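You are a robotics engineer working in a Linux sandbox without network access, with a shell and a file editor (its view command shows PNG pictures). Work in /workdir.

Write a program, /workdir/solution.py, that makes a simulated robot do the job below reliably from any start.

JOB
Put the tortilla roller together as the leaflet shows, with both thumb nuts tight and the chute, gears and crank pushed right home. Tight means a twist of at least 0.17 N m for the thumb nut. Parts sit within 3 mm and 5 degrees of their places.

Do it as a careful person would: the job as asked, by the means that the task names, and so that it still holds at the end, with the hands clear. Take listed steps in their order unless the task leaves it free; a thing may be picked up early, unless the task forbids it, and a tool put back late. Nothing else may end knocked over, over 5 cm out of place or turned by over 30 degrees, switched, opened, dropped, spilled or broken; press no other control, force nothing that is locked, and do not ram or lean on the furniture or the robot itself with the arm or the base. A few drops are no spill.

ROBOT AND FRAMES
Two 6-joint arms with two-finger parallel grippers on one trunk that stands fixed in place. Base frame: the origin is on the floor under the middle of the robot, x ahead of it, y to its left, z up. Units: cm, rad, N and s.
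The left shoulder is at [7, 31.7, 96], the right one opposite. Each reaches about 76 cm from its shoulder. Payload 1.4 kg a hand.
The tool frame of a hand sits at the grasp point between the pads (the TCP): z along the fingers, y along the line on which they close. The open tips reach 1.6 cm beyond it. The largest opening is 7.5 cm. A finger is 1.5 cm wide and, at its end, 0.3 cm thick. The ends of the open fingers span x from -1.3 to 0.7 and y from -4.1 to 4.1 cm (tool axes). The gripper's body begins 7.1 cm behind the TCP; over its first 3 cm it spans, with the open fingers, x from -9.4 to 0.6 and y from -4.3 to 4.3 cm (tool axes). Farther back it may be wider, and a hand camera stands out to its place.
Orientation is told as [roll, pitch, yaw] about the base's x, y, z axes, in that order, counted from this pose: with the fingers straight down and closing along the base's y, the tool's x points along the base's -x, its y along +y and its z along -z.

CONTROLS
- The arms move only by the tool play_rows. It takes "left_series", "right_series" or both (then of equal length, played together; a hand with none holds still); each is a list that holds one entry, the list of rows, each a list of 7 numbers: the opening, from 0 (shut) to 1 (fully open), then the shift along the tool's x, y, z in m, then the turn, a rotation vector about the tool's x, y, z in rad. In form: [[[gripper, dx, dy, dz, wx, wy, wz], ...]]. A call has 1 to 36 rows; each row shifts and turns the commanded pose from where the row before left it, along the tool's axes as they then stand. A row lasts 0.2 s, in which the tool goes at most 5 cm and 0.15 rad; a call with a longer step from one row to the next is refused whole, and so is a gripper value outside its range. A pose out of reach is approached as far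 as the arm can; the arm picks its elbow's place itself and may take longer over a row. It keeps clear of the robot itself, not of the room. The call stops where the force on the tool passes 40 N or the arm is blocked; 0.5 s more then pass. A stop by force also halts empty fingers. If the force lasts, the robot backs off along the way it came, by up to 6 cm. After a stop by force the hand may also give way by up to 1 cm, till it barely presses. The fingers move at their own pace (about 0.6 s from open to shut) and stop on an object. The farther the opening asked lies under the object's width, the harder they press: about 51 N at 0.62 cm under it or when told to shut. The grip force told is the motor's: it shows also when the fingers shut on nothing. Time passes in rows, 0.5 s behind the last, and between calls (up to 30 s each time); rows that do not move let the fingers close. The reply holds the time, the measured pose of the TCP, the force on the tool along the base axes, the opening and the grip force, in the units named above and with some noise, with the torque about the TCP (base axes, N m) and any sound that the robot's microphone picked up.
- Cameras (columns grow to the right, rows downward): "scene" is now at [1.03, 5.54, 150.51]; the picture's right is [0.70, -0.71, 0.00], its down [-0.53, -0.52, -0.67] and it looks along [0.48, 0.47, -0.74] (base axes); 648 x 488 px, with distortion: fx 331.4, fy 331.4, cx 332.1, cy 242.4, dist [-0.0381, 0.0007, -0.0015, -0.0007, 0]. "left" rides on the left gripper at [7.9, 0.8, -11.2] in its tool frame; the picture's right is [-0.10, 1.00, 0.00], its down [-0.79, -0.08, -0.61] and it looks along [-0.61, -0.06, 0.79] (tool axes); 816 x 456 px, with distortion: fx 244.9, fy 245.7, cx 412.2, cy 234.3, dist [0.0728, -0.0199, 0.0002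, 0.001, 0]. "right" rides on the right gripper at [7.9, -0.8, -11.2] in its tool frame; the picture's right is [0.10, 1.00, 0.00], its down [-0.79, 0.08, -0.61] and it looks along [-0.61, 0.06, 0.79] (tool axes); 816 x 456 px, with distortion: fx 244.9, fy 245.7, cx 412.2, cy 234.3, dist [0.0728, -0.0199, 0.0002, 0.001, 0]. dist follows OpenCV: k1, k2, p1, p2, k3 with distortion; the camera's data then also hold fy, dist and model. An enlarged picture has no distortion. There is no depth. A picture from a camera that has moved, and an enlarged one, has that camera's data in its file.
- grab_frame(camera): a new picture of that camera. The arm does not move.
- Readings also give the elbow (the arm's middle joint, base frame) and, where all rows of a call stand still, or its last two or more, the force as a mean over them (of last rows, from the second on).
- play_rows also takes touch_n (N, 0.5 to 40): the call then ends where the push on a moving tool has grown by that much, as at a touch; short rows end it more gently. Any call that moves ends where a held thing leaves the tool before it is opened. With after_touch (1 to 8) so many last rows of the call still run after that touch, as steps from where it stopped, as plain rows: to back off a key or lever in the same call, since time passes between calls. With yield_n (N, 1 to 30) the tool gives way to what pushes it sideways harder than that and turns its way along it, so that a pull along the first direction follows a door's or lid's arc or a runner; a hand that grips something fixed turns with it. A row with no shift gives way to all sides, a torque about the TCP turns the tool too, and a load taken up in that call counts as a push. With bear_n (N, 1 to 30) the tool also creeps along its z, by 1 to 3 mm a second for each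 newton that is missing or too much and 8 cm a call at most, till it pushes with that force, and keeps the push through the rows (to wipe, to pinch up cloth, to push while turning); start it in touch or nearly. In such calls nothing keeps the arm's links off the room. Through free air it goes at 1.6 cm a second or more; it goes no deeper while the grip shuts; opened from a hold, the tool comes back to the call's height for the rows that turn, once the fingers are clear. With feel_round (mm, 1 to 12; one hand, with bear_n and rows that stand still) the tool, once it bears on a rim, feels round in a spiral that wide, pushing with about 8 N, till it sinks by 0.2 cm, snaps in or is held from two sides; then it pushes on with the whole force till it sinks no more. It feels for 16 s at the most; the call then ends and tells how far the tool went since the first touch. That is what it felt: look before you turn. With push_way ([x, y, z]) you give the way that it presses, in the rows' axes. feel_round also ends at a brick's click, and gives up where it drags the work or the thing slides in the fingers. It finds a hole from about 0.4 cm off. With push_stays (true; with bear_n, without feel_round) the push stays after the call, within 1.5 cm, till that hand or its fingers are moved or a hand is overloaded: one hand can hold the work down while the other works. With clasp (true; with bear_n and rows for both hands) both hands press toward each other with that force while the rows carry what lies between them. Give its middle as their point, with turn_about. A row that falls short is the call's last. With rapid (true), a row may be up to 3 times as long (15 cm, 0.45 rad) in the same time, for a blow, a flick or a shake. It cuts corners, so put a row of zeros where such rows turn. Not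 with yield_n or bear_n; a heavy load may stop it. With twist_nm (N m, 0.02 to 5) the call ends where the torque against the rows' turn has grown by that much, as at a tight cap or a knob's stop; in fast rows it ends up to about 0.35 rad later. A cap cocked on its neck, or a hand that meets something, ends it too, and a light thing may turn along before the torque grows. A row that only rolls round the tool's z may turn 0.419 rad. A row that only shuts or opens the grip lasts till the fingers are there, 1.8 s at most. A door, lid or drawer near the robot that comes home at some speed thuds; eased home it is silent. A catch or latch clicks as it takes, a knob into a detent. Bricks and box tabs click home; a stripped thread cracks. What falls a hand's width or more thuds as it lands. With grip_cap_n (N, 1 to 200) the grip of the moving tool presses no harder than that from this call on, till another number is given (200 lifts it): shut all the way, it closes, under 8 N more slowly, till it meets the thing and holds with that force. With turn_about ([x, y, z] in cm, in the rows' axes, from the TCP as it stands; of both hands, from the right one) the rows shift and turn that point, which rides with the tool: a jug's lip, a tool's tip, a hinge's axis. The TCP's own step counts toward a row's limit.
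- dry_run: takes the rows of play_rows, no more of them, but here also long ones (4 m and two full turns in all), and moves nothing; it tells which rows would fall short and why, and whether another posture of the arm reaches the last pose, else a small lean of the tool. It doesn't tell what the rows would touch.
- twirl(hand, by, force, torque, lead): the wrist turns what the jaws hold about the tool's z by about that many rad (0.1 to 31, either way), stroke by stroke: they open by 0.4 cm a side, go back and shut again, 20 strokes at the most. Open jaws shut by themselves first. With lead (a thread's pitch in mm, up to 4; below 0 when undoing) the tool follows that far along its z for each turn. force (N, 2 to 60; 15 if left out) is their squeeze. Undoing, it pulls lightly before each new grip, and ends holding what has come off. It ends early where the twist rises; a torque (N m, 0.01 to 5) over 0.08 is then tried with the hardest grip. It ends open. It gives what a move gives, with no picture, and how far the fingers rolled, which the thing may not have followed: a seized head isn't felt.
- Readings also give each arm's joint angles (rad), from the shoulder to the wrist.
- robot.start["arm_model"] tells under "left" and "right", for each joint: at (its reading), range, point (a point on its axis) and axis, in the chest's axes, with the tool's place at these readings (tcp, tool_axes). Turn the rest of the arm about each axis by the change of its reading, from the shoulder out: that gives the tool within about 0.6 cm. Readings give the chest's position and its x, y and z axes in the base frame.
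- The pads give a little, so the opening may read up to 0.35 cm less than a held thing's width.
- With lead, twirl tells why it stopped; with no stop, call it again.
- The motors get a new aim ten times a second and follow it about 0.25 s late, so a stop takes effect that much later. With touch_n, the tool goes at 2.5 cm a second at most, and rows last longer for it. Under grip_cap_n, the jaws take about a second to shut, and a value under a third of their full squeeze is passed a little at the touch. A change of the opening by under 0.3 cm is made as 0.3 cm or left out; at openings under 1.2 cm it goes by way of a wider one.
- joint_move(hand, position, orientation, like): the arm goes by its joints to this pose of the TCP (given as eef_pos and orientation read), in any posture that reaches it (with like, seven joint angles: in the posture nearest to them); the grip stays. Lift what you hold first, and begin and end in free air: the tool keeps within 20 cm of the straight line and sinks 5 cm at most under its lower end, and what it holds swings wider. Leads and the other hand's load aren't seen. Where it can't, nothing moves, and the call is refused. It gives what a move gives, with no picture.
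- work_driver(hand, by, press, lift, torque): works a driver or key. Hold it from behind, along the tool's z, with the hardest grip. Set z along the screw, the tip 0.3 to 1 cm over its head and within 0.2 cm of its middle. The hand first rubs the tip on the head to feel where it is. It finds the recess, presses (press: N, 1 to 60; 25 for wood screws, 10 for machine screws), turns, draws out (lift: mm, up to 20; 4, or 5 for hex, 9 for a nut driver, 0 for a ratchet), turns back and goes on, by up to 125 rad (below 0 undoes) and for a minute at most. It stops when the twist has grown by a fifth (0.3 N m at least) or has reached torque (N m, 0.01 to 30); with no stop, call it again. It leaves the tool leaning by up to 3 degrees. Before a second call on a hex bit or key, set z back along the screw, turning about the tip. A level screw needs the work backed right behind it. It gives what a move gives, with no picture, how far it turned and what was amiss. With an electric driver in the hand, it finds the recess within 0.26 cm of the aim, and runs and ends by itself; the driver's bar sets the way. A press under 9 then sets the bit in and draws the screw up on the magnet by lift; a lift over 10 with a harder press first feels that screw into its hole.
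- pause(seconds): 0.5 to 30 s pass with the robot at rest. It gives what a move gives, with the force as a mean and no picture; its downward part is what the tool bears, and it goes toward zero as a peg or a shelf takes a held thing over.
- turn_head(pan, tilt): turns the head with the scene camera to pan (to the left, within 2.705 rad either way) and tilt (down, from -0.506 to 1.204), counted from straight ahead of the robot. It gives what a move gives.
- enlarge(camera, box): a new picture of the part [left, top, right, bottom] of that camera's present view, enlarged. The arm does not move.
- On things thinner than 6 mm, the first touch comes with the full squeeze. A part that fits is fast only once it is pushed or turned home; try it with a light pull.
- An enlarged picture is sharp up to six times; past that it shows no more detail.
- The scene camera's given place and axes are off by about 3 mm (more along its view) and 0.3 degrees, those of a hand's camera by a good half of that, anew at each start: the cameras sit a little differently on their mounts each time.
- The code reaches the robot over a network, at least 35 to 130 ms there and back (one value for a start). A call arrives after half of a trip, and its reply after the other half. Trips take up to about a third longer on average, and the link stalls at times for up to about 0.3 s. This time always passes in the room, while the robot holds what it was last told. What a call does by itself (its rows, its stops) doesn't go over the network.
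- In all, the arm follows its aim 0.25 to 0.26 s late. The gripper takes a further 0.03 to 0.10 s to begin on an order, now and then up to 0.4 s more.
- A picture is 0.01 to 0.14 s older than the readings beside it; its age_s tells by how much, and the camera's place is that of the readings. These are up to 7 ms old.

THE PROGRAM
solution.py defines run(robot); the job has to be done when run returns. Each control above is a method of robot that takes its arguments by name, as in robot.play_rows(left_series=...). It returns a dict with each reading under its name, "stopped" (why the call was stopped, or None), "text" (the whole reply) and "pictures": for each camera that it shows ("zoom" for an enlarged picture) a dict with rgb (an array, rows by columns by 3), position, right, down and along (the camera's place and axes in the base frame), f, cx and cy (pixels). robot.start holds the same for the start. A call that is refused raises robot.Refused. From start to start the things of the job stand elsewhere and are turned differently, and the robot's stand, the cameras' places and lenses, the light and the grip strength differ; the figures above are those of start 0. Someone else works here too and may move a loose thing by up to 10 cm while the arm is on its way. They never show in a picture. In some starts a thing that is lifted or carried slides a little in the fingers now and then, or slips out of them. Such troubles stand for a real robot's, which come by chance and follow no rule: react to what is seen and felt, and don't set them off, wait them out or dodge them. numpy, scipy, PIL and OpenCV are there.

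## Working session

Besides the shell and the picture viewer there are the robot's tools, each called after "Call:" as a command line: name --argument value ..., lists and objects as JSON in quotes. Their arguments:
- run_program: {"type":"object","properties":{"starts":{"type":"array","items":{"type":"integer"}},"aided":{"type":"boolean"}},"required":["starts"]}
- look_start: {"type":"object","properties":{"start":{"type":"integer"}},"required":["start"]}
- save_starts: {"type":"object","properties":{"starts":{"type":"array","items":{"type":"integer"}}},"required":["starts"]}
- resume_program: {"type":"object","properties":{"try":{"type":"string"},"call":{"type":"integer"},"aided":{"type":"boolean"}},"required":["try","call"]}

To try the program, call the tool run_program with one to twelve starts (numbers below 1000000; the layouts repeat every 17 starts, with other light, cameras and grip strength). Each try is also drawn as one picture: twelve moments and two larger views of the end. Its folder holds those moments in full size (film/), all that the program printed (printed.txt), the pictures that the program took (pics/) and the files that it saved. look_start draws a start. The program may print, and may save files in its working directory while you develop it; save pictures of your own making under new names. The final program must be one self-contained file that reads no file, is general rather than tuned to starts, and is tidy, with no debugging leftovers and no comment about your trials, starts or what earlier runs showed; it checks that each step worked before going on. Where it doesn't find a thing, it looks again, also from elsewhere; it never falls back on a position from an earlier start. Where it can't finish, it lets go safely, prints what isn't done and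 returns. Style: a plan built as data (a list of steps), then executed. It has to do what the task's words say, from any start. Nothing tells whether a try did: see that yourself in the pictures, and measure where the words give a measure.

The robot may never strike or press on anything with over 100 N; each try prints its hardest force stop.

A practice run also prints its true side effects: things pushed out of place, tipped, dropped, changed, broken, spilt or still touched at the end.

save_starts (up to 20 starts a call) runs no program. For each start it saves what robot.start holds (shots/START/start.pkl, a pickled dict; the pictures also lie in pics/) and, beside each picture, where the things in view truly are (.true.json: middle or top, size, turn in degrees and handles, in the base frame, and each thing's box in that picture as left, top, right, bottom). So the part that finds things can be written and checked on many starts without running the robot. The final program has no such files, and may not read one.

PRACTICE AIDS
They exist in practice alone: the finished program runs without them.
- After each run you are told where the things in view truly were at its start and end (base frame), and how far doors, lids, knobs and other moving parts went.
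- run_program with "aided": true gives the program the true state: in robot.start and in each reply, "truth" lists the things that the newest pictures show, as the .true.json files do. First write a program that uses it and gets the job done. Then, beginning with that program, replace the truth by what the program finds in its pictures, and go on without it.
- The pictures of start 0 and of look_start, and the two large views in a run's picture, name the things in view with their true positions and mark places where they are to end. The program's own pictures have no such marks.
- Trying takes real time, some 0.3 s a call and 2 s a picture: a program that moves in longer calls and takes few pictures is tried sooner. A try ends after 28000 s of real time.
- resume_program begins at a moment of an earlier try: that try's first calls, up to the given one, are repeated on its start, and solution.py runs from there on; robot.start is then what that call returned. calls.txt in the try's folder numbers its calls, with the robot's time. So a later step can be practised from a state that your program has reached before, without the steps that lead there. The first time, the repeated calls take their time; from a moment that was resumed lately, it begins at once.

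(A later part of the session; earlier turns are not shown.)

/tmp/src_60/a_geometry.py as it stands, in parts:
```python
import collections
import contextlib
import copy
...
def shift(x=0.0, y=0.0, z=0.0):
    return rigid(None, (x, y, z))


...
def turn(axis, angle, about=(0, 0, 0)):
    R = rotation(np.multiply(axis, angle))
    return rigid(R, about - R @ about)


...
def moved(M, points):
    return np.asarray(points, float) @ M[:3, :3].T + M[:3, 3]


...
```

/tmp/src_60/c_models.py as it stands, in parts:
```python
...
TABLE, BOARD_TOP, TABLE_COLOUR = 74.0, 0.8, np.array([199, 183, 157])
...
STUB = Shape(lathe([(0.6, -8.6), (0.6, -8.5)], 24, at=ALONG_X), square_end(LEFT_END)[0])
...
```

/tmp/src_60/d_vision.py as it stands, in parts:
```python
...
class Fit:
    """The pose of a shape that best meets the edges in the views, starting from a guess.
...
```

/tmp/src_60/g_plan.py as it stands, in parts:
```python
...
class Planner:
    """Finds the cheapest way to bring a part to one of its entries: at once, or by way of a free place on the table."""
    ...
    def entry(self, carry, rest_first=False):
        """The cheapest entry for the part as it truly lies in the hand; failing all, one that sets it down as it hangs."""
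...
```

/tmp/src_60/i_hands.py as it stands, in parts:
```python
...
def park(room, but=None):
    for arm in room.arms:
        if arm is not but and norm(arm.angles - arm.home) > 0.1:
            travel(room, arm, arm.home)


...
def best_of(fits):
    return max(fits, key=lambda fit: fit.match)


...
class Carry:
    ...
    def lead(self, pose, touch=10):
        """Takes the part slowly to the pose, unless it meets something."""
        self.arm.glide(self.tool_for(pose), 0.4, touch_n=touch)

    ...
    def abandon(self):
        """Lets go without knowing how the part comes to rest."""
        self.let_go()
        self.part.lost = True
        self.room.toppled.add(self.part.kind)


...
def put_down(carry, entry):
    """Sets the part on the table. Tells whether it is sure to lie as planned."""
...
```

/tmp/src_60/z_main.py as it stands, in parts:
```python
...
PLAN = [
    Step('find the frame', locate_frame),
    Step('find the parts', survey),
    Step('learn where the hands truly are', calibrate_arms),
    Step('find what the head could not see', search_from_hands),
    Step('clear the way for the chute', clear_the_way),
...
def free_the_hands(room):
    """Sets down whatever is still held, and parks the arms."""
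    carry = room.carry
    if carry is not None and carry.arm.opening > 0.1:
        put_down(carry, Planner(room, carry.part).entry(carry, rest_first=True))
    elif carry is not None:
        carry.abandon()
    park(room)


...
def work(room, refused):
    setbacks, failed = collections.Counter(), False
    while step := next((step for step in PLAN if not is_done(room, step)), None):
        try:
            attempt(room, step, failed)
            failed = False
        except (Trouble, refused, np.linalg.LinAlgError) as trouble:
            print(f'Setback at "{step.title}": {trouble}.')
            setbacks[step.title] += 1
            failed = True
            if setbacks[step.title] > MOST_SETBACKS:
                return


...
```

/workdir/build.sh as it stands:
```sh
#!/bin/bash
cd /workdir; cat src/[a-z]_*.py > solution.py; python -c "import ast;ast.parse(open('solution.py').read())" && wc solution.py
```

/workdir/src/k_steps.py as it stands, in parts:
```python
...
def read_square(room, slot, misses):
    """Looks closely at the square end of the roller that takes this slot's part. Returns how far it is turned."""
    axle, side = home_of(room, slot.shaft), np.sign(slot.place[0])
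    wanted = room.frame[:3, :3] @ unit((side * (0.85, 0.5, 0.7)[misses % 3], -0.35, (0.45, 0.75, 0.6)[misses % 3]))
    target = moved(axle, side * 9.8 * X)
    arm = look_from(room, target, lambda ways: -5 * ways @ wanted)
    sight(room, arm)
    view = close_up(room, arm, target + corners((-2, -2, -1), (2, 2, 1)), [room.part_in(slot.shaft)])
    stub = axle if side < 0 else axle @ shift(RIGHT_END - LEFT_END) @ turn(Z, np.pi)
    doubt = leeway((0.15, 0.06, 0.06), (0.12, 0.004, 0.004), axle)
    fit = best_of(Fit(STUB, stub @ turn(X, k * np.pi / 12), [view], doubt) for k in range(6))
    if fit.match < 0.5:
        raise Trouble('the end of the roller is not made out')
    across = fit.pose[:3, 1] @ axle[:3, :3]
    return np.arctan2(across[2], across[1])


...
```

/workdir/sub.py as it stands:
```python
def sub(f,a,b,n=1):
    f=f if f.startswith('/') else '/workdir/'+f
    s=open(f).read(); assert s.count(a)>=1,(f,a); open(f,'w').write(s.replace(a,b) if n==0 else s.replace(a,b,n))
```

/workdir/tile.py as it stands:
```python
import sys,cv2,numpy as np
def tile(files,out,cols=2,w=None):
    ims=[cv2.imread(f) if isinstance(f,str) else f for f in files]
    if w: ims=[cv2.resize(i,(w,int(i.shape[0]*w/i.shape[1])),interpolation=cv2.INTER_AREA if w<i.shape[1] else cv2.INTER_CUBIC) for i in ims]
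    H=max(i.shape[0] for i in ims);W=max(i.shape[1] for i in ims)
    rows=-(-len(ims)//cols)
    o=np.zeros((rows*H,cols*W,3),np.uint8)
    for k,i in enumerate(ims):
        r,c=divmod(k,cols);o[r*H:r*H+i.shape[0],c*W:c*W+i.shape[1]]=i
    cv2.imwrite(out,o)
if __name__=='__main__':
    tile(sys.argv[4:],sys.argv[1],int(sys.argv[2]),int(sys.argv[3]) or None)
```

Call:
run_program --starts '[63,64,65,66,67,69,70,71,72,73]'

```text
start 63: the program ran to its end; ended at 1469 s after 1242 calls; force stops 1, the hardest at 44 N; side effects: none; picture: runs/060_start63/film.png
truly, at the start (base frame, cm): tortilla chute middle [64.8, -1.2, 76.9], turned 89.0 degrees; plain roller middle [58.9, 48.5, 76.8], turned -90.0 degrees; forming roller middle [51.7, 47.9, 76.8], turned -90.0 degrees; bearing bar middle [55.4, 29.5, 75.0], turned 95.0 degrees; bearing bar middle [47.3, -1.8, 75.0], turned -66.0 degrees; roller gear middle [44.3, 51.6, 76.8], turned -90.0 degrees; roller gear middle [38.9, 27.9, 76.1], turned -15.0 degrees; roller crank middle [41.5, -14.5, 75.1], turned -100.0 degrees; dough hopper middle [60.3, -18.0, 77.9], turned 174.0 degrees; thumb nut middle [40.7, 20.3, 74.8], turned 138.0 degrees; thumb nut middle [38.2, 11.9, 74.8], turned -59.0 degrees; drying board middle [51.5, 48.1, 74.7], turned -90.0 degrees
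truly, at the end (base frame, cm): tortilla chute middle [58.5, 17.8, 78.1], turned -90.0 degrees; plain roller middle [61.6, 18.2, 83.5], turned -90.0 degrees; forming roller middle [57.4, 17.9, 83.5], turned -90.0 degrees; bearing bar middle [59.5, 10.2, 85.2], turned 90.0 degrees; bearing bar middle [59.5, 25.8, 85.2], turned -88.0 degrees; roller gear middle [57.4, 27.5, 83.4], turned 91.0 degrees; roller gear middle [61.6, 27.6, 83.4], turned 91.0 degrees; roller crank middle [60.6, 6.1, 84.4], turned -89.0 degrees; dough hopper middle [59.6, 18.0, 87.1], turned -90.0 degrees; thumb nut middle [59.5, 25.8, 87.0], turned 162.0 degrees; thumb nut middle [59.5, 10.2, 87.0], turned -83.0 degrees; drying board middle [51.7, 48.2, 74.7], turned -90.0 degrees
Setback at "start a thumb nut on the right stud": the left arm was stopped: stopped in row 8 (left hand): the held thing left the tool; the commanded pose is now the measured one.
Setback at "set the hopper on the rods": the hopper is not in its place.
The tortilla roller is put together.

start 64: the program ran to its end; ended at 1442 s after 1215 calls; force stops 0; side effects: none; picture: runs/060_start64/film.png
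truly, at the start (base frame, cm): tortilla chute middle [69.0, -22.0, 76.9], turned -105.0 degrees; plain roller middle [70.7, 15.9, 76.0], turned -99.0 degrees; forming roller middle [53.2, 23.5, 76.8], turned -90.0 degrees; bearing bar middle [52.0, -14.7, 75.0], turned -99.0 degrees; bearing bar middle [40.8, 4.0, 75.0], turned 175.0 degrees; roller gear middle [45.7, 27.2, 76.8], turned -90.0 degrees; roller gear middle [37.2, 19.1, 76.0], turned 43.0 degrees; roller crank middle [47.6, -27.6, 75.1], turned -58.0 degrees; dough hopper middle [63.1, -39.6, 77.9], turned -178.0 degrees; thumb nut middle [35.3, -4.7, 74.8], turned 74.0 degrees; thumb nut middle [38.5, -21.3, 74.8], turned 177.0 degrees; drying board middle [52.9, 23.7, 74.7], turned -90.0 degrees
truly, at the end (base frame, cm): tortilla chute middle [53.4, -1.8, 78.1], turned -90.0 degrees; plain roller middle [56.6, -1.7, 83.5], turned -90.0 degrees; forming roller middle [52.4, -2.3, 83.5], turned -90.0 degrees; bearing bar middle [54.5, -9.8, 85.2], turned -88.0 degrees; bearing bar middle [54.5, 5.8, 85.2], turned 94.0 degrees; roller gear middle [56.6, 7.6, 83.4], turned -90.0 degrees; roller gear middle [52.4, 7.4, 83.4], turned -90.0 degrees; roller crank middle [55.4, -13.9, 85.0], turned -90.0 degrees; dough hopper middle [54.6, -1.9, 87.1], turned -90.0 degrees; thumb nut middle [54.5, 5.8, 87.0], turned 125.0 degrees; thumb nut middle [54.5, -9.8, 87.0], turned 99.0 degrees; drying board middle [53.0, 23.7, 74.7], turned -90.0 degrees
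Setback at "set the chute on the base": the chute is not where it was.
Setback at "set the chute on the base": the right arm was stopped: stopped in row 8 (right hand): the held thing left the tool; the commanded pose is now the measured one.
Setback at "lay the plain roller in the rear slots": the plain roller is not held well.
Setback at "lay the plain roller in the rear slots": the plain roller is not held well.
The tortilla roller is put together.

start 65: the program ran to its end; ended at 1223 s after 1017 calls; force stops 0; side effects: none; picture: runs/060_start65/film.png
truly, at the start (base frame, cm): tortilla chute middle [57.5, -11.5, 76.9], turned -89.0 degrees; plain roller middle [65.8, 24.5, 76.0], turned 48.0 degrees; forming roller middle [51.2, 35.3, 76.8], turned -90.0 degrees; bearing bar middle [66.2, 0.9, 75.1], turned -152.0 degrees; bearing bar middle [38.7, -6.0, 75.0], turned 148.0 degrees; roller gear middle [43.9, 33.1, 76.8], turned 83.0 degrees; roller gear middle [44.7, 27.1, 76.8], turned 142.0 degrees; roller crank middle [40.1, -23.7, 75.1], turned -112.0 degrees; dough hopper middle [55.5, -29.7, 77.9], turned 80.0 degrees; thumb nut middle [38.1, 18.4, 74.8], turned 39.0 degrees; thumb nut middle [34.4, 12.3, 74.8], turned 6.0 degrees; drying board middle [51.0, 35.5, 74.7], turned -90.0 degrees
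truly, at the end (base frame, cm): tortilla chute middle [53.4, 7.8, 78.1], turned -90.0 degrees; plain roller middle [56.6, 8.4, 83.5], turned -90.0 degrees; forming roller middle [52.4, 7.8, 83.5], turned -90.0 degrees; bearing bar middle [54.5, 0.2, 85.2], turned 90.0 degrees; bearing bar middle [54.5, 15.8, 85.2], turned -90.0 degrees; roller gear middle [52.4, 17.6, 83.4], turned -90.0 degrees; roller gear middle [56.6, 17.5, 83.4], turned -90.0 degrees; roller crank middle [55.5, -4.0, 84.4], turned -90.0 degrees; dough hopper middle [54.6, 8.1, 87.1], turned 90.0 degrees; thumb nut middle [54.5, 15.8, 87.0], turned -38.0 degrees; thumb nut middle [54.5, 0.2, 87.0], turned -34.0 degrees; drying board middle [51.4, 35.8, 74.7], turned -90.0 degrees
Setback at "set the chute on the base": the right arm was stopped: stopped in row 6 (right hand): the held thing left the tool; the commanded pose is now the measured one.
The tortilla roller is put together.

start 66: the program ran to its end; ended at 1244 s after 1081 calls; force stops 0; side effects: none; picture: runs/060_start66/film.png
truly, at the start (base frame, cm): tortilla chute middle [54.1, -13.3, 76.9], turned 88.0 degrees; plain roller middle [67.2, 27.8, 76.0], turned 85.0 degrees; forming roller middle [49.2, 39.5, 76.8], turned -86.0 degrees; bearing bar middle [49.4, 19.3, 75.0], turned 115.0 degrees; bearing bar middle [41.6, 1.8, 75.0], turned 13.0 degrees; roller gear middle [41.6, 42.7, 76.8], turned -86.0 degrees; roller gear middle [42.0, 35.8, 76.8], turned -86.0 degrees; roller crank middle [39.5, -16.4, 75.1], turned -65.0 degrees; dough hopper middle [58.8, -29.8, 77.9], turned -87.0 degrees; thumb nut middle [38.4, 16.8, 74.8], turned 139.0 degrees; thumb nut middle [34.2, 6.6, 74.8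], turned -12.0 degrees; drying board middle [49.0, 39.7, 74.7], turned -86.0 degrees
truly, at the end (base frame, cm): tortilla chute middle [53.4, 7.9, 78.1], turned -89.0 degrees; plain roller middle [56.6, 8.2, 83.5], turned -90.0 degrees; forming roller middle [52.4, 7.9, 83.5], turned -90.0 degrees; bearing bar middle [54.5, 0.1, 85.2], turned 90.0 degrees; bearing bar middle [54.5, 15.7, 85.2], turned 89.0 degrees; roller gear middle [52.4, 17.6, 83.4], turned 90.0 degrees; roller gear middle [56.6, 17.4, 83.4], turned 90.0 degrees; roller crank middle [55.5, -4.0, 84.4], turned -90.0 degrees; dough hopper middle [54.6, 8.1, 87.1], turned -90.0 degrees; thumb nut middle [54.5, 15.8, 87.0], turned 169.0 degrees; thumb nut middle [54.5, 0.2, 87.0], turned -115.0 degrees; drying board middle [49.0, 39.7, 74.7], turned -86.0 degrees
The tortilla roller is put together.

start 67: the program ran to its end; ended at 1203 s after 1003 calls; force stops 0; side effects: none; picture: runs/060_start67/film.png
truly, at the start (base frame, cm): tortilla chute middle [55.9, -11.2, 76.9], turned -88.0 degrees; plain roller middle [57.6, 37.2, 76.8], turned -101.0 degrees; forming roller middle [50.5, 38.0, 76.8], turned -101.0 degrees; bearing bar middle [36.7, 5.0, 75.0], turned -28.0 degrees; bearing bar middle [45.1, -29.9, 75.0], turned -25.0 degrees; roller gear middle [42.9, 36.4, 76.8], turned 10.0 degrees; roller gear middle [41.1, 21.0, 76.0], turned 35.0 degrees; roller crank middle [38.2, -14.1, 75.1], turned -82.0 degrees; dough hopper middle [63.2, -30.4, 77.9], turned 94.0 degrees; thumb nut middle [37.7, 12.4, 74.8], turned 52.0 degrees; thumb nut middle [43.5, -5.3, 74.8], turned -38.0 degrees; drying board middle [50.3, 38.3, 74.7], turned -101.0 degrees
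truly, at the end (base frame, cm): tortilla chute middle [53.3, 8.0, 78.1], turned -89.0 degrees; plain roller middle [56.6, 8.3, 83.5], turned -90.0 degrees; forming roller middle [52.4, 7.9, 83.5], turned -90.0 degrees; bearing bar middle [54.5, 15.8, 85.2], turned 90.0 degrees; bearing bar middle [54.5, 0.2, 85.2], turned 89.0 degrees; roller gear middle [52.3, 17.5, 83.4], turned -90.0 degrees; roller gear middle [56.6, 17.5, 83.4], turned 90.0 degrees; roller crank middle [55.5, -4.0, 84.4], turned -91.0 degrees; dough hopper middle [54.5, 8.2, 87.1], turned 90.0 degrees; thumb nut middle [54.5, 15.8, 87.0], turned 92.0 degrees; thumb nut middle [54.5, 0.2, 87.0], turned -19.0 degrees; drying board middle [50.3, 38.3, 74.7], turned -101.0 degrees
The tortilla roller is put together.

start 69: the program ran to its end; ended at 1252 s after 1095 calls; force stops 0; side effects: none; picture: runs/060_start69/film.png
truly, at the start (base frame, cm): tortilla chute middle [59.4, -10.7, 76.9], turned -92.0 degrees; plain roller middle [64.6, 35.9, 76.8], turned -87.0 degrees; forming roller middle [57.4, 35.1, 76.8], turned -87.0 degrees; bearing bar middle [69.0, 6.9, 75.0], turned -161.0 degrees; bearing bar middle [36.7, 12.9, 75.0], turned -118.0 degrees; roller gear middle [47.0, 42.5, 76.8], turned -55.0 degrees; roller gear middle [36.5, 26.2, 76.0], turned -37.0 degrees; roller crank middle [38.6, -25.3, 75.1], turned -92.0 degrees; dough hopper middle [54.3, -29.0, 77.9], turned -119.0 degrees; thumb nut middle [37.8, 6.0, 74.8], turned -88.0 degrees; thumb nut middle [41.1, -8.3, 74.8], turned 109.0 degrees; drying board middle [57.2, 35.3, 74.7], turned -87.0 degrees
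truly, at the end (base frame, cm): tortilla chute middle [53.4, 7.8, 78.1], turned -90.0 degrees; plain roller middle [56.6, 8.2, 83.5], turned -90.0 degrees; forming roller middle [52.4, 7.8, 83.5], turned -90.0 degrees; bearing bar middle [54.5, 0.2, 85.2], turned -93.0 degrees; bearing bar middle [54.5, 15.9, 85.2], turned -90.0 degrees; roller gear middle [52.4, 17.6, 83.4], turned 90.0 degrees; roller gear middle [56.6, 17.6, 83.4], turned 90.0 degrees; roller crank middle [55.5, -4.0, 84.4], turned -91.0 degrees; dough hopper middle [54.5, 8.2, 87.1], turned -90.0 degrees; thumb nut middle [54.5, 15.8, 87.0], turned -131.0 degrees; thumb nut middle [54.5, 0.2, 87.0], turned 140.0 degrees
Setback at "put a bearing bar on the right wall": the left arm was stopped: stopped in row 6 (left hand): the held thing left the tool; the commanded pose is now the measured one.
Setback at "put a bearing bar on the right wall": the bar is not where it was.
Setback at "put a bearing bar on the right wall": the left arm was stopped: stopped in row 6 (left hand): the held thing left the tool; the commanded pose is now the measured one.
The tortilla roller is put together.

start 70: the program ran to its end; ended at 1319 s after 1115 calls; force stops 0; side effects: none; picture: runs/060_start70/film.png
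truly, at the start (base frame, cm): tortilla chute middle [53.6, -9.5, 76.9], turned 94.0 degrees; plain roller middle [65.6, 35.8, 76.0], turned -77.0 degrees; forming roller middle [43.8, 34.6, 76.8], turned -84.0 degrees; bearing bar middle [41.7, -3.7, 75.0], turned -5.0 degrees; bearing bar middle [44.9, -33.2, 75.0], turned -145.0 degrees; roller gear middle [35.8, 50.7, 76.1], turned 1.0 degrees; roller gear middle [35.5, 39.8, 76.8], turned -19.0 degrees; roller crank middle [38.2, -17.8, 75.1], turned -98.0 degrees; dough hopper middle [65.8, -27.7, 77.9], turned 169.0 degrees; thumb nut middle [39.8, 18.6, 74.8], turned 95.0 degrees; thumb nut middle [40.8, 5.1, 74.8], turned 139.0 degrees; drying board middle [43.5, 34.8, 74.7], turned -84.0 degrees
truly, at the end (base frame, cm): tortilla chute middle [53.4, 7.8, 78.1], turned -90.0 degrees; plain roller middle [56.6, 8.4, 83.5], turned -90.0 degrees; forming roller middle [52.4, 7.9, 83.5], turned -90.0 degrees; bearing bar middle [54.5, 15.8, 85.2], turned 90.0 degrees; bearing bar middle [54.5, 0.2, 85.2], turned -90.0 degrees; roller gear middle [52.4, 17.5, 83.4], turned 90.0 degrees; roller gear middle [56.6, 17.5, 83.4], turned 90.0 degrees; roller crank middle [55.5, -4.0, 84.4], turned -90.0 degrees; dough hopper middle [54.5, 7.9, 87.1], turned -90.0 degrees; thumb nut middle [54.5, 15.8, 87.0], turned 19.0 degrees; thumb nut middle [54.5, 0.2, 87.0], turned -147.0 degrees; drying board middle [43.5, 34.8, 74.7], turned -84.0 degrees
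Setback at "set the chute on the base": the right arm was stopped: stopped in row 5 (right hand): the held thing left the tool; the commanded pose is now the measured one.
Setback at "set the hopper on the rods": the hopper is not in its place.
The tortilla roller is put together.

start 71: the program ran to its end; ended at 1502 s after 1370 calls; force stops 0; side effects: none; picture: runs/060_start71/film.png
truly, at the start (base frame, cm): tortilla chute middle [56.3, -21.6, 76.9], turned -89.0 degrees; plain roller middle [52.9, 30.1, 76.8], turned -83.0 degrees; forming roller middle [45.8, 28.7, 76.8], turned -83.0 degrees; bearing bar middle [40.6, 8.6, 75.0], turned -54.0 degrees; bearing bar middle [40.0, -21.2, 75.0], turned -73.0 degrees; roller gear middle [30.3, 35.6, 74.8], turned 23.0 degrees; roller gear middle [39.4, 22.6, 76.8], turned 160.0 degrees; roller crank middle [41.5, -35.9, 75.1], turned -75.0 degrees; dough hopper middle [73.1, -33.2, 77.9], turned 78.0 degrees; thumb nut middle [37.2, 1.0, 74.8], turned -127.0 degrees; thumb nut middle [39.3, -3.6, 74.8], turned 91.0 degrees; drying board middle [45.6, 28.8, 74.7], turned -83.0 degrees
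truly, at the end (base frame, cm): tortilla chute middle [53.4, -1.8, 78.1], turned -90.0 degrees; plain roller middle [56.6, -1.8, 83.5], turned -90.0 degrees; forming roller middle [52.4, -2.2, 83.5], turned -90.0 degrees; bearing bar middle [54.5, 5.8, 85.2], turned -90.0 degrees; bearing bar middle [54.5, -9.8, 85.2], turned -91.0 degrees; roller gear middle [52.4, 7.5, 83.4], turned 90.0 degrees; roller gear middle [56.6, 7.4, 83.4], turned 90.0 degrees; roller crank middle [55.5, -13.9, 84.4], turned -90.0 degrees; dough hopper middle [54.6, -1.9, 87.1], turned 90.0 degrees; thumb nut middle [54.5, 5.8, 87.0], turned -101.0 degrees; thumb nut middle [54.5, -9.8, 87.0], turned 63.0 degrees; drying board middle [45.6, 28.8, 74.7], turned -83.0 degrees
Setback at "start a thumb nut on the right stud": the nut is not where it was.
The tortilla roller is put together.

start 72: the program ran to its end; ended at 1167 s after 958 calls; force stops 1, the hardest at 47 N; side effects: none; picture: runs/060_start72/film.png
truly, at the start (base frame, cm): tortilla chute middle [57.0, -10.9, 76.9], turned -78.0 degrees; plain roller middle [60.1, 36.4, 76.8], turned -77.0 degrees; forming roller middle [53.2, 34.3, 76.8], turned -77.0 degrees; bearing bar middle [35.6, 17.8, 75.0], turned -171.0 degrees; bearing bar middle [37.9, -11.1, 75.0], turned 47.0 degrees; roller gear middle [44.2, 52.5, 76.1], turned -1.0 degrees; roller gear middle [45.5, 34.9, 76.8], turned 70.0 degrees; roller crank middle [40.3, -20.3, 75.1], turned -81.0 degrees; dough hopper middle [62.4, -29.6, 77.9], turned 179.0 degrees; thumb nut middle [37.2, 6.4, 74.8], turned -78.0 degrees; thumb nut middle [38.1, 2.0, 74.8], turned -18.0 degrees; drying board middle [52.9, 34.5, 74.7], turned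 -77.0 degrees
truly, at the end (base frame, cm): tortilla chute middle [53.3, 7.9, 78.1], turned -89.0 degrees; plain roller middle [56.6, 8.4, 83.5], turned -90.0 degrees; forming roller middle [52.4, 7.8, 83.5], turned -90.0 degrees; bearing bar middle [54.5, 15.8, 85.2], turned -90.0 degrees; bearing bar middle [54.5, 0.2, 85.2], turned 89.0 degrees; roller gear middle [52.4, 17.5, 83.4], turned -90.0 degrees; roller gear middle [56.6, 17.5, 83.4], turned 90.0 degrees; roller crank middle [55.5, -3.9, 84.4], turned -90.0 degrees; dough hopper middle [54.6, 8.2, 87.1], turned -90.0 degrees; thumb nut middle [54.5, 15.8, 87.0], turned -41.0 degrees; thumb nut middle [54.5, 0.2, 87.0], turned -171.0 degrees; drying board middle [53.0, 34.5, 74.7], turned -77.0 degrees
Setback at "set the hopper on the rods": the hopper is not where it was.
Setback at "set the hopper on the rods": the hopper is not in its place.
The tortilla roller is put together.

start 73: the program ran to its end; ended at 1180 s after 907 calls; force stops 0; side effects: none; picture: runs/060_start73/film.png
truly, at the start (base frame, cm): tortilla chute middle [55.2, -9.3, 76.9], turned -94.0 degrees; plain roller middle [66.0, 24.9, 76.0], turned -129.0 degrees; forming roller middle [51.2, 35.3, 76.8], turned -90.0 degrees; bearing bar middle [35.1, 3.1, 75.0], turned -5.0 degrees; bearing bar middle [41.8, 15.0, 75.1], turned -89.0 degrees; roller gear middle [43.8, 39.0, 76.8], turned -90.0 degrees; roller gear middle [43.4, 34.8, 76.8], turned 19.0 degrees; roller crank middle [37.7, -11.2, 75.1], turned -60.0 degrees; dough hopper middle [56.7, -30.6, 77.9], turned 86.0 degrees; thumb nut middle [36.9, 28.2, 74.8], turned 66.0 degrees; thumb nut middle [49.5, 20.2, 74.8], turned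 58.0 degrees; drying board middle [51.0, 35.5, 74.7], turned -90.0 degrees
truly, at the end (base frame, cm): tortilla chute middle [53.4, 8.0, 78.1], turned -90.0 degrees; plain roller middle [56.6, 8.2, 83.5], turned -90.0 degrees; forming roller middle [52.4, 7.7, 83.5], turned -90.0 degrees; bearing bar middle [54.5, 15.7, 85.2], turned 90.0 degrees; bearing bar middle [54.5, 0.1, 85.2], turned -90.0 degrees; roller gear middle [52.4, 17.5, 83.4], turned 90.0 degrees; roller gear middle [56.6, 17.4, 83.4], turned -90.0 degrees; roller crank middle [55.5, -4.0, 84.4], turned -90.0 degrees; dough hopper middle [54.6, 8.1, 87.1], turned 90.0 degrees; thumb nut middle [54.5, 0.2, 87.0], turned 64.0 degrees; thumb nut middle [54.5, 15.8, 87.0], turned 157.0 degrees; drying board middle [51.2, 35.6, 74.7], turned -90.0 degrees
Setback at "lay the plain roller in the rear slots": no hand can take the plain roller.
Setback at "put a bearing bar on the right wall": the bar is not where it was.
The tortilla roller is put together.
```

```bash
cd /workdir; cp solution.py /workdir/good_60.py; ls runs/060_start63; head -5 runs/060_start63/calls.txt | cut -c1-300; grep -n -i "stop" runs/060_start63/calls.txt | cut -c1-260 | tail -30; echo; grep -n -i "force" runs/060_start72/calls.txt | cut -c1-260 | tail
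```

```text
calls.txt
film
film.png
pics
printed.txt
solution.py
1 2.6 s turn_head
2 2.7 s grab_frame
3 5.2 s play_rows
4 7.3 s play_rows
5 7.4 s enlarge
```

View /workdir/runs/060_start72/film.png

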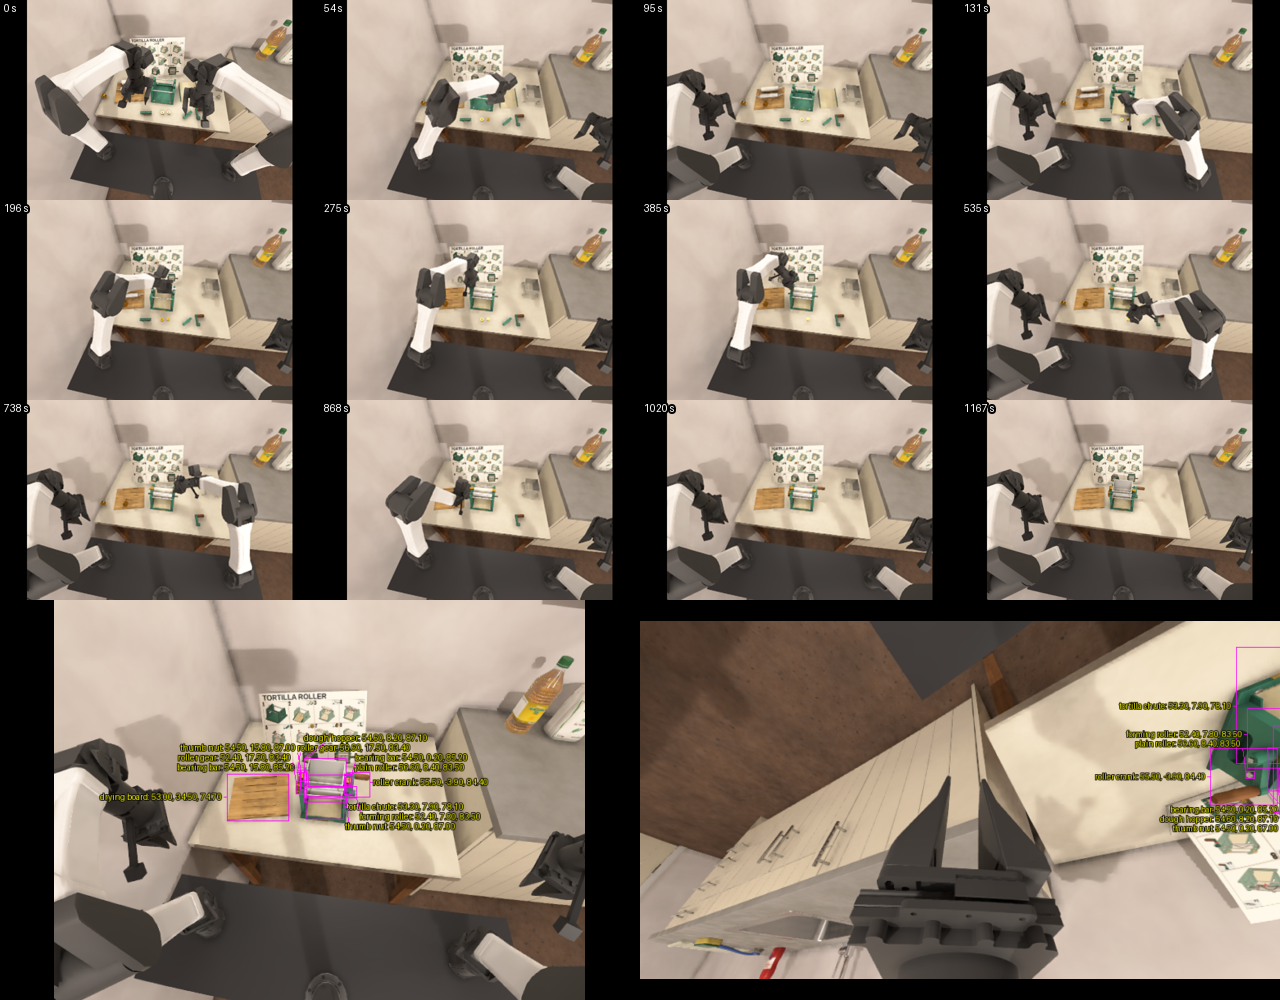

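```bash
cd /workdir; cat dev/run.py; cat dev/lib.py | head -30; cat log.sh; ls runs/060_start72/pics | wc -l; du -sh runs; df -h /workdir | tail -1
```

```text
"""dev harness: the real sources + logging"""
from lib import *
import lib, os, traceback
LOG=[]; N=[0]
_fit=Fit.__init__
def fit_logged(self,shape,guess,views,doubt,*a,**k):
    t=time.process_time(); _fit(self,shape,guess,views,doubt,*a,**k); t=time.process_time()-t
    if k.get('most',700)<300: return
    name=next((x.name.split()[0] for x in vars(lib).values() if isinstance(x,Kind) and x.shape is shape),'frame' if shape is FRAME else 'other')
    tw=doubt@self.state; N[0]+=1
    print(f'   fit#{N[0]} {name} m={self.match:.2f} w={self.weakest:.2f} n={self.count} d={tw[:3].round(2)} {(tw[3:]/DEG).round(1)} {t:.1f}s')
    os.makedirs('fits',exist_ok=True); cv2.imwrite(f'fits/{N[0]:03d}.jpg',draw(views[0],[(shape,self.pose)],txt=f'{N[0]} {name} {self.match:.2f}',most=900))
Fit.__init__=fit_logged
_learn=Arm.learn
def learn_logged(self,pose,spread,pivot):
    LOG.append(dict(arm=self.name,reading=self.reading,pose=pose,spread=spread,pivot=pivot,before=self.pose,opening=self.opening,t=self.link.readings['time'])); _learn(self,pose,spread,pivot)
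Arm.learn=learn_logged
TIMES=[]; SPENT=collections.Counter(); _call=Link.call; VERB=[0]; CALLS=[0]
def call_logged(self,control,**a):
    t=time.time(); t0=self.readings['time']; r=_call(self,control,**a); CALLS[0]+=1; SPENT[control]+=time.time()-t; SPENT['n_'+control]+=1; TIMES.append((control,time.time()-t,self.readings['time']-t0,list(r.get('pictures',{})),list(a)))
    if control not in('enlarge','grab_frame') and (VERB[0] or r['stopped']):
        h='right' if 'right_series' in a or a.get('hand')=='right' else 'left'
        print(f"   call{CALLS[0]} {h} {({k:v for k,v in a.items() if 'series' not in k and k!='push_way'})} p={r[h+'_eef_pos']} f={r[h+'_wrist_force']} tq={r[h+'_wrist_torque']} o={r[h+'_opening']} g={r[h+'_gripper_force']} {(r['stopped'] or '')[:(70 if 'feel_round' not in a else 400)]}",'')
    odd=[l for l in r['text'].split('\n') if not l.startswith(('time','left joints','right joints','left_','right_','chest','head','stopped')) and 'so far' not in l] if control not in('enlarge','grab_frame','turn_head') else []
    if odd: print('   NOTE',CALLS[0],odd)
    return r
Link.call=call_logged
KINDS={'tortilla chute':CHUTE,'plain roller':PLAIN,'forming roller':FORMING,'bearing bar':BAR,'roller gear':GEAR,'roller crank':CRANK,'dough hopper':HOPPER,'thumb nut':NUT}
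def true_pose(t):
    k=KINDS[t['name']]; R=turn(Z,t['yaw']*DEG)@turn(X,(90 if k is CRANK else -t['tilt'])*DEG)
    return shift(*t['centre'])@R@shift(*-k.middle)
def rel(room,M):
    A=inverse(room.frame)@M; return f'{A[:3,3].round(2)} {(turn_of(A)/DEG).round(1)}'
def snap(room,name='state'):
    """so that resume_program can go on from here"""
    link=room.link; robot=link.robot; link.robot=None; pickle.dump(room,open(f'{name}.pkl','wb')); link.robot=robot; print(f'== snap {name} after call {CALLS[0]}')
def unsnap(robot,run,name):
    room=pickle.load(open(glob.glob(f'/workdir/runs/{int(run):03d}_*/{name}.pkl')[0],'rb')); room.link.robot=robot; room.link.readings.update(robot.start)
    for a in room.arms: a.ways=getattr(a,'ways',np.zeros(6))
    for p in room.parts: p.kind=next(k for k in KINDS.values() if k.name==p.kind.name)
    return room
def photo(room,pts,name,least=.17):
    lens=View(room.link.call('grab_frame',camera='scene')['pictures']['scene'])
    p=room.link.call('enlarge',camera='scene',box=zoom_box(lens,pts,least))['pictures']['zoom']; cv2.imwrite(name+'.png',p['rgb'][:,:,::-1]); return View(p)
def guarded(f):
    def run(robot):
        try: f(robot)
        except Exception: traceback.print_exc(file=sys.stdout)
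        pickle.dump(LOG,open('learn.pkl','wb'))
    return run
import core0,json
def setup(robot,k=1,F=(54.87,7.56,-89.9)):
    room=Room(Link(robot)); room.frame=shift(*F[:2],74)@turn(Z,F[2]*DEG)
    room.parts=[Part(KINDS[t['name']],true_pose(t)) for t in json.load(open(f'/workdir/shots/{k}/pics/000_scene.true.json'))['things'] if t['name'] in KINDS]
    room.home={a.name:angles_for(a.side,core0.tool([24,30*a.side,101])) for a in room.arms}
    for a in room.arms: travel(room,a,room.home[a.name])
    room.head.face(room.frame[:3,3])
    v=room.scene(moved(room.frame,corners((-10,-10,0),(10,10,14)))); f=Fit(FRAME,room.frame,[v],leeway(room.frame,.4,.006)); room.head.correct(room.frame@inverse(f.pose))
    for a in room.arms:
        print(calibrate(room,a),a.errors[:14]); travel(room,a,room.home[a.name])
    snap(room,'cal'); return room
def chooser(room,part,entries):
    def choose(arms,near):
        def costs(a):
            c=pick_costs(room,a,part,part.pose)
            if near is not None: c+=8*np.linalg.norm((part.pose@part.kind.grips)[:,:3,:3]-near[:3,:3],axis=(1,2))
            return c
        t=time.process_time(); h=cheapest(best_hold(room,a,part,costs(a),entries) for a in arms)
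        T=inverse(room.frame)@h.entry.poses[-1]@h.grip; print(f'hold {h.arm.name} cost={h.cost:.2f} z={T[:3,2].round(2)} y={T[:3,1].round(2)} p={T[:3,3].round(2)} pickz={(part.pose@h.grip)[:3,2].round(2)} {h.entry.notes} {time.process_time()-t:.1f}s'); return h
    return choose
def truth(room,name,near=None):
    """true middle (base frame) of a thing in the newest pictures"""
    ts=[t for t in room.link.readings.get('truth',[]) if t['name']==name]
    return [(t['centre'],t['yaw'],t['tilt']) for t in ts]
def layout(k):
    """an offline room with the true places of layout k"""
    class R: start=pickle.load(open(f'/workdir/shots/{k}/start.pkl','rb'))
    room=Room(Link(R)); room.frame=pickle.load(open('/workdir/dev/frames.pkl','rb'))[k].copy(); room.frame[2,3]=74
    things={}
    for f in glob.glob(f'/workdir/shots/{k}/pics/*.true.json'):
        for t in json.load(open(f))['things']: things[t['name'],tuple(t['centre'])]=t
    room.things=list(things.values()); order=list(KINDS)
    room.parts=[Part(KINDS[t['name']],true_pose(t)) for t in sorted((t for t in room.things if t['name'] in KINDS),key=lambda t:order.index(t['name']))]
    for a in room.arms:
        room.link.readings[a.name+'_eef_pos']=[24,30*a.side,108]; room.link.readings[a.name+'_orientation']=[0,0,0]
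    return room
def resight(room,a): 
    return sight(room,a)
def survey_data(k):
    room,v,tr=pickle.load(open(glob.glob(f'/workdir/runs/02[23]_start{k}/log.pkl')[0],'rb'))
    w=View({'rgb':v.rgb,'f':v.focal[0],'cx':v.centre[0],'cy':v.centre[1]},v.pose); w.balls=v.balls
    room.truth=layout(k); return room,w
def surveyed(k):
    """offline room with the parts at their true places, plus the board and leaflet as found"""
    f=f'/workdir/dev/cache/{k}.pkl'; os.makedirs('/workdir/dev/cache',exist_ok=True); room=layout(k)
    if not os.path.exists(f):
        r,v=survey_data(k); room.parts,keep=[],room.parts; room.frame,F=r.frame,room.frame
        L=sightings(room,v,LEAFLET,LEAFLET.rests)[0][1].pose; B=sightings(room,v,BOARD,BOARD.rests)[0][1].pose; room.parts=keep; room.frame=F
        if k==0: B=shift(15.1,55.9,74)@turn(Z,-50*DEG)
        pickle.dump((L,B),open(f,'wb'))
    room.leaflet.pose,room.board.pose=pickle.load(open(f,'rb')); room.parts+=[room.leaflet,room.board]
    for p in room.parts:
        if p.kind is GEAR and p.pose[2,3]<75: p.pose=p.pose@turn(Y,np.pi/2)
        if p.kind in(PLAIN,FORMING): p.pose=shift(*p.pose[:3,3])@turn(Z,heading(p.pose))
    return room
import glob,sys,os
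_src=''.join(open(f).read() for f in sorted(glob.glob('/workdir/src/[a-z]_*.py')))
exec(compile(_src,'/workdir/dev/_all.py','exec'))
open('/workdir/dev/_all.py','w').write(_src)
import pickle,time
sys.path.insert(0,'/workdir')
from tile import tile
def load(n): return pickle.load(open(glob.glob(f'/workdir/runs/{int(n):03d}_*/log.pkl')[0],'rb'))
np.set_printoptions(precision=3,suppress=True,linewidth=170)
def draw(view,things,s=1,txt='',im=None,most=3000):
    if im is None:
        im=(255*(view.rgb[:,:,::-1]/255.)**0.8).astype(np.uint8)
        im=cv2.resize(im,None,fx=s,fy=s,interpolation=cv2.INTER_CUBIC)
    for sh,P in things:
        o=Outline(sh,P,view,most)
        if len(o.points)==0: continue
        o.search(3); _,sure=o.pull(np.zeros(len(o.points)),0.8)
        for p,u in zip(o.pixels,sure):
            cv2.circle(im,tuple(np.round(((p+.5)*s-.5)*8).astype(int)),4,(255,0,0) if u>.5 else (0,0,255),-1,cv2.LINE_AA,3)
    cv2.putText(im,txt,(5,18),0,.55,(255,0,255),2)
    return im
def show(ims,cols=2,w=None,name='v'): tile(ims,f'/workdir/pics/{name}.png',cols,w)
def ortho(view,P,origin,u,v,ur,vr,s=50):
    us=np.arange(ur[0],ur[1],1/s); vs=np.arange(vr[1],vr[0],-1/s)
    pts=np.array(origin)+us[None,:,None]*np.array(u)+vs[:,None,None]*np.array(v)
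    im=cv2.remap(view.rgb[:,:,::-1],np.float32(view.project(moved(P,pts))),None,cv2.INTER_CUBIC)
    im=np.clip((im.astype(float)-20)*1.25,0,255).astype(np.uint8)
    for a in range(int(np.ceil(ur[0])),int(ur[1])+1):
        cv2.putText(im,str(a),(int((a-ur[0])*s)-5,12),0,.4,(255,0,255),1)
        for b in range(int(np.ceil(vr[0])),int(vr[1])+1): cv2.circle(im,(int((a-ur[0])*s),int((vr[1]-b)*s)),2,(0,0,255),-1)
#!/bin/bash
# log.sh RUN[_startK] [from-regex] [lines]  : the log from a step on
d=$(ls -d /workdir/runs/$(printf %03d ${1%%_*})_*$( [[ $1 == *_* ]] && echo "start${1##*_}") | head -1)
if [ -z "$2" ]; then grep -E '^(==|Setback| gauge| hold| entry| square|Trace)' $d/log.txt; else awk -v r="$2" '$0~r{f=1} f' $d/log.txt | head -${3:-60} | cut -c1-${4:-170}; fi
806
14G	runs
/dev/vda        252G   16G   66G  19% /
```

```bash
cd /workdir; python - <<'F'
from sub import sub
sub('src/k_steps.py',"    fit = best_of(Fit(STUB, stub @ turn(X, k * np.pi / 12), [view], doubt) for k in range(6))\n",
"    fit = best_of(Fit(STUB, stub @ shift(out) @ turn(X, k * np.pi / 12), [view], doubt) for k in range(6) for out in (0, -0.2, 0.2))\n")
sub('src/z_main.py','''    """Sets down whatever is still held, and parks the arms."""
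    carry = room.carry
    if carry is not None and carry.arm.opening > 0.1:
        put_down(carry, Planner(room, carry.part).entry(carry, rest_first=True))
    elif carry is not None:
        carry.abandon()
    park(room)
''','''    """Sets down whatever is still held, at a free place or else right under the hand, and parks the arms."""
    carry = room.carry
    if carry and carry.arm.opening > 0.1:
        with contextlib.suppress(Trouble):
            put_down(carry, Planner(room, carry.part).entry(carry, rest_first=True))
    if room.carry and carry.arm.opening > 0.1:
        carry.lead(shift(z=TABLE - moved(carry.pose, carry.part.kind.skin)[:, 2].min()) @ carry.pose)
    if room.carry:
        carry.abandon()
    park(room)
''')
sub('src/z_main.py',"except (Trouble, refused, np.linalg.LinAlgError) as trouble:","except (Trouble, refused, ValueError) as trouble:")
sub('src/a_geometry.py',"import collections\n",'''"""Puts the tortilla roller together.

Shapes of the frame and its parts are fitted to the edges in the pictures, both to find them and to learn where the
hands truly are. PLAN, near the end, lists the steps; each one checks its result and is tried again after a setback.
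"""
import collections
''')
F
sed -i 's/leeway(room.frame,.4,.006)/leeway(.4,.006)/' dev/run.py; ./build.sh; ./mk.sh full; cat dev/opt.json
```

```text
  2664  17106 136837 solution.py
{"setbacks":3,"verb":1,"cap":2600}
```

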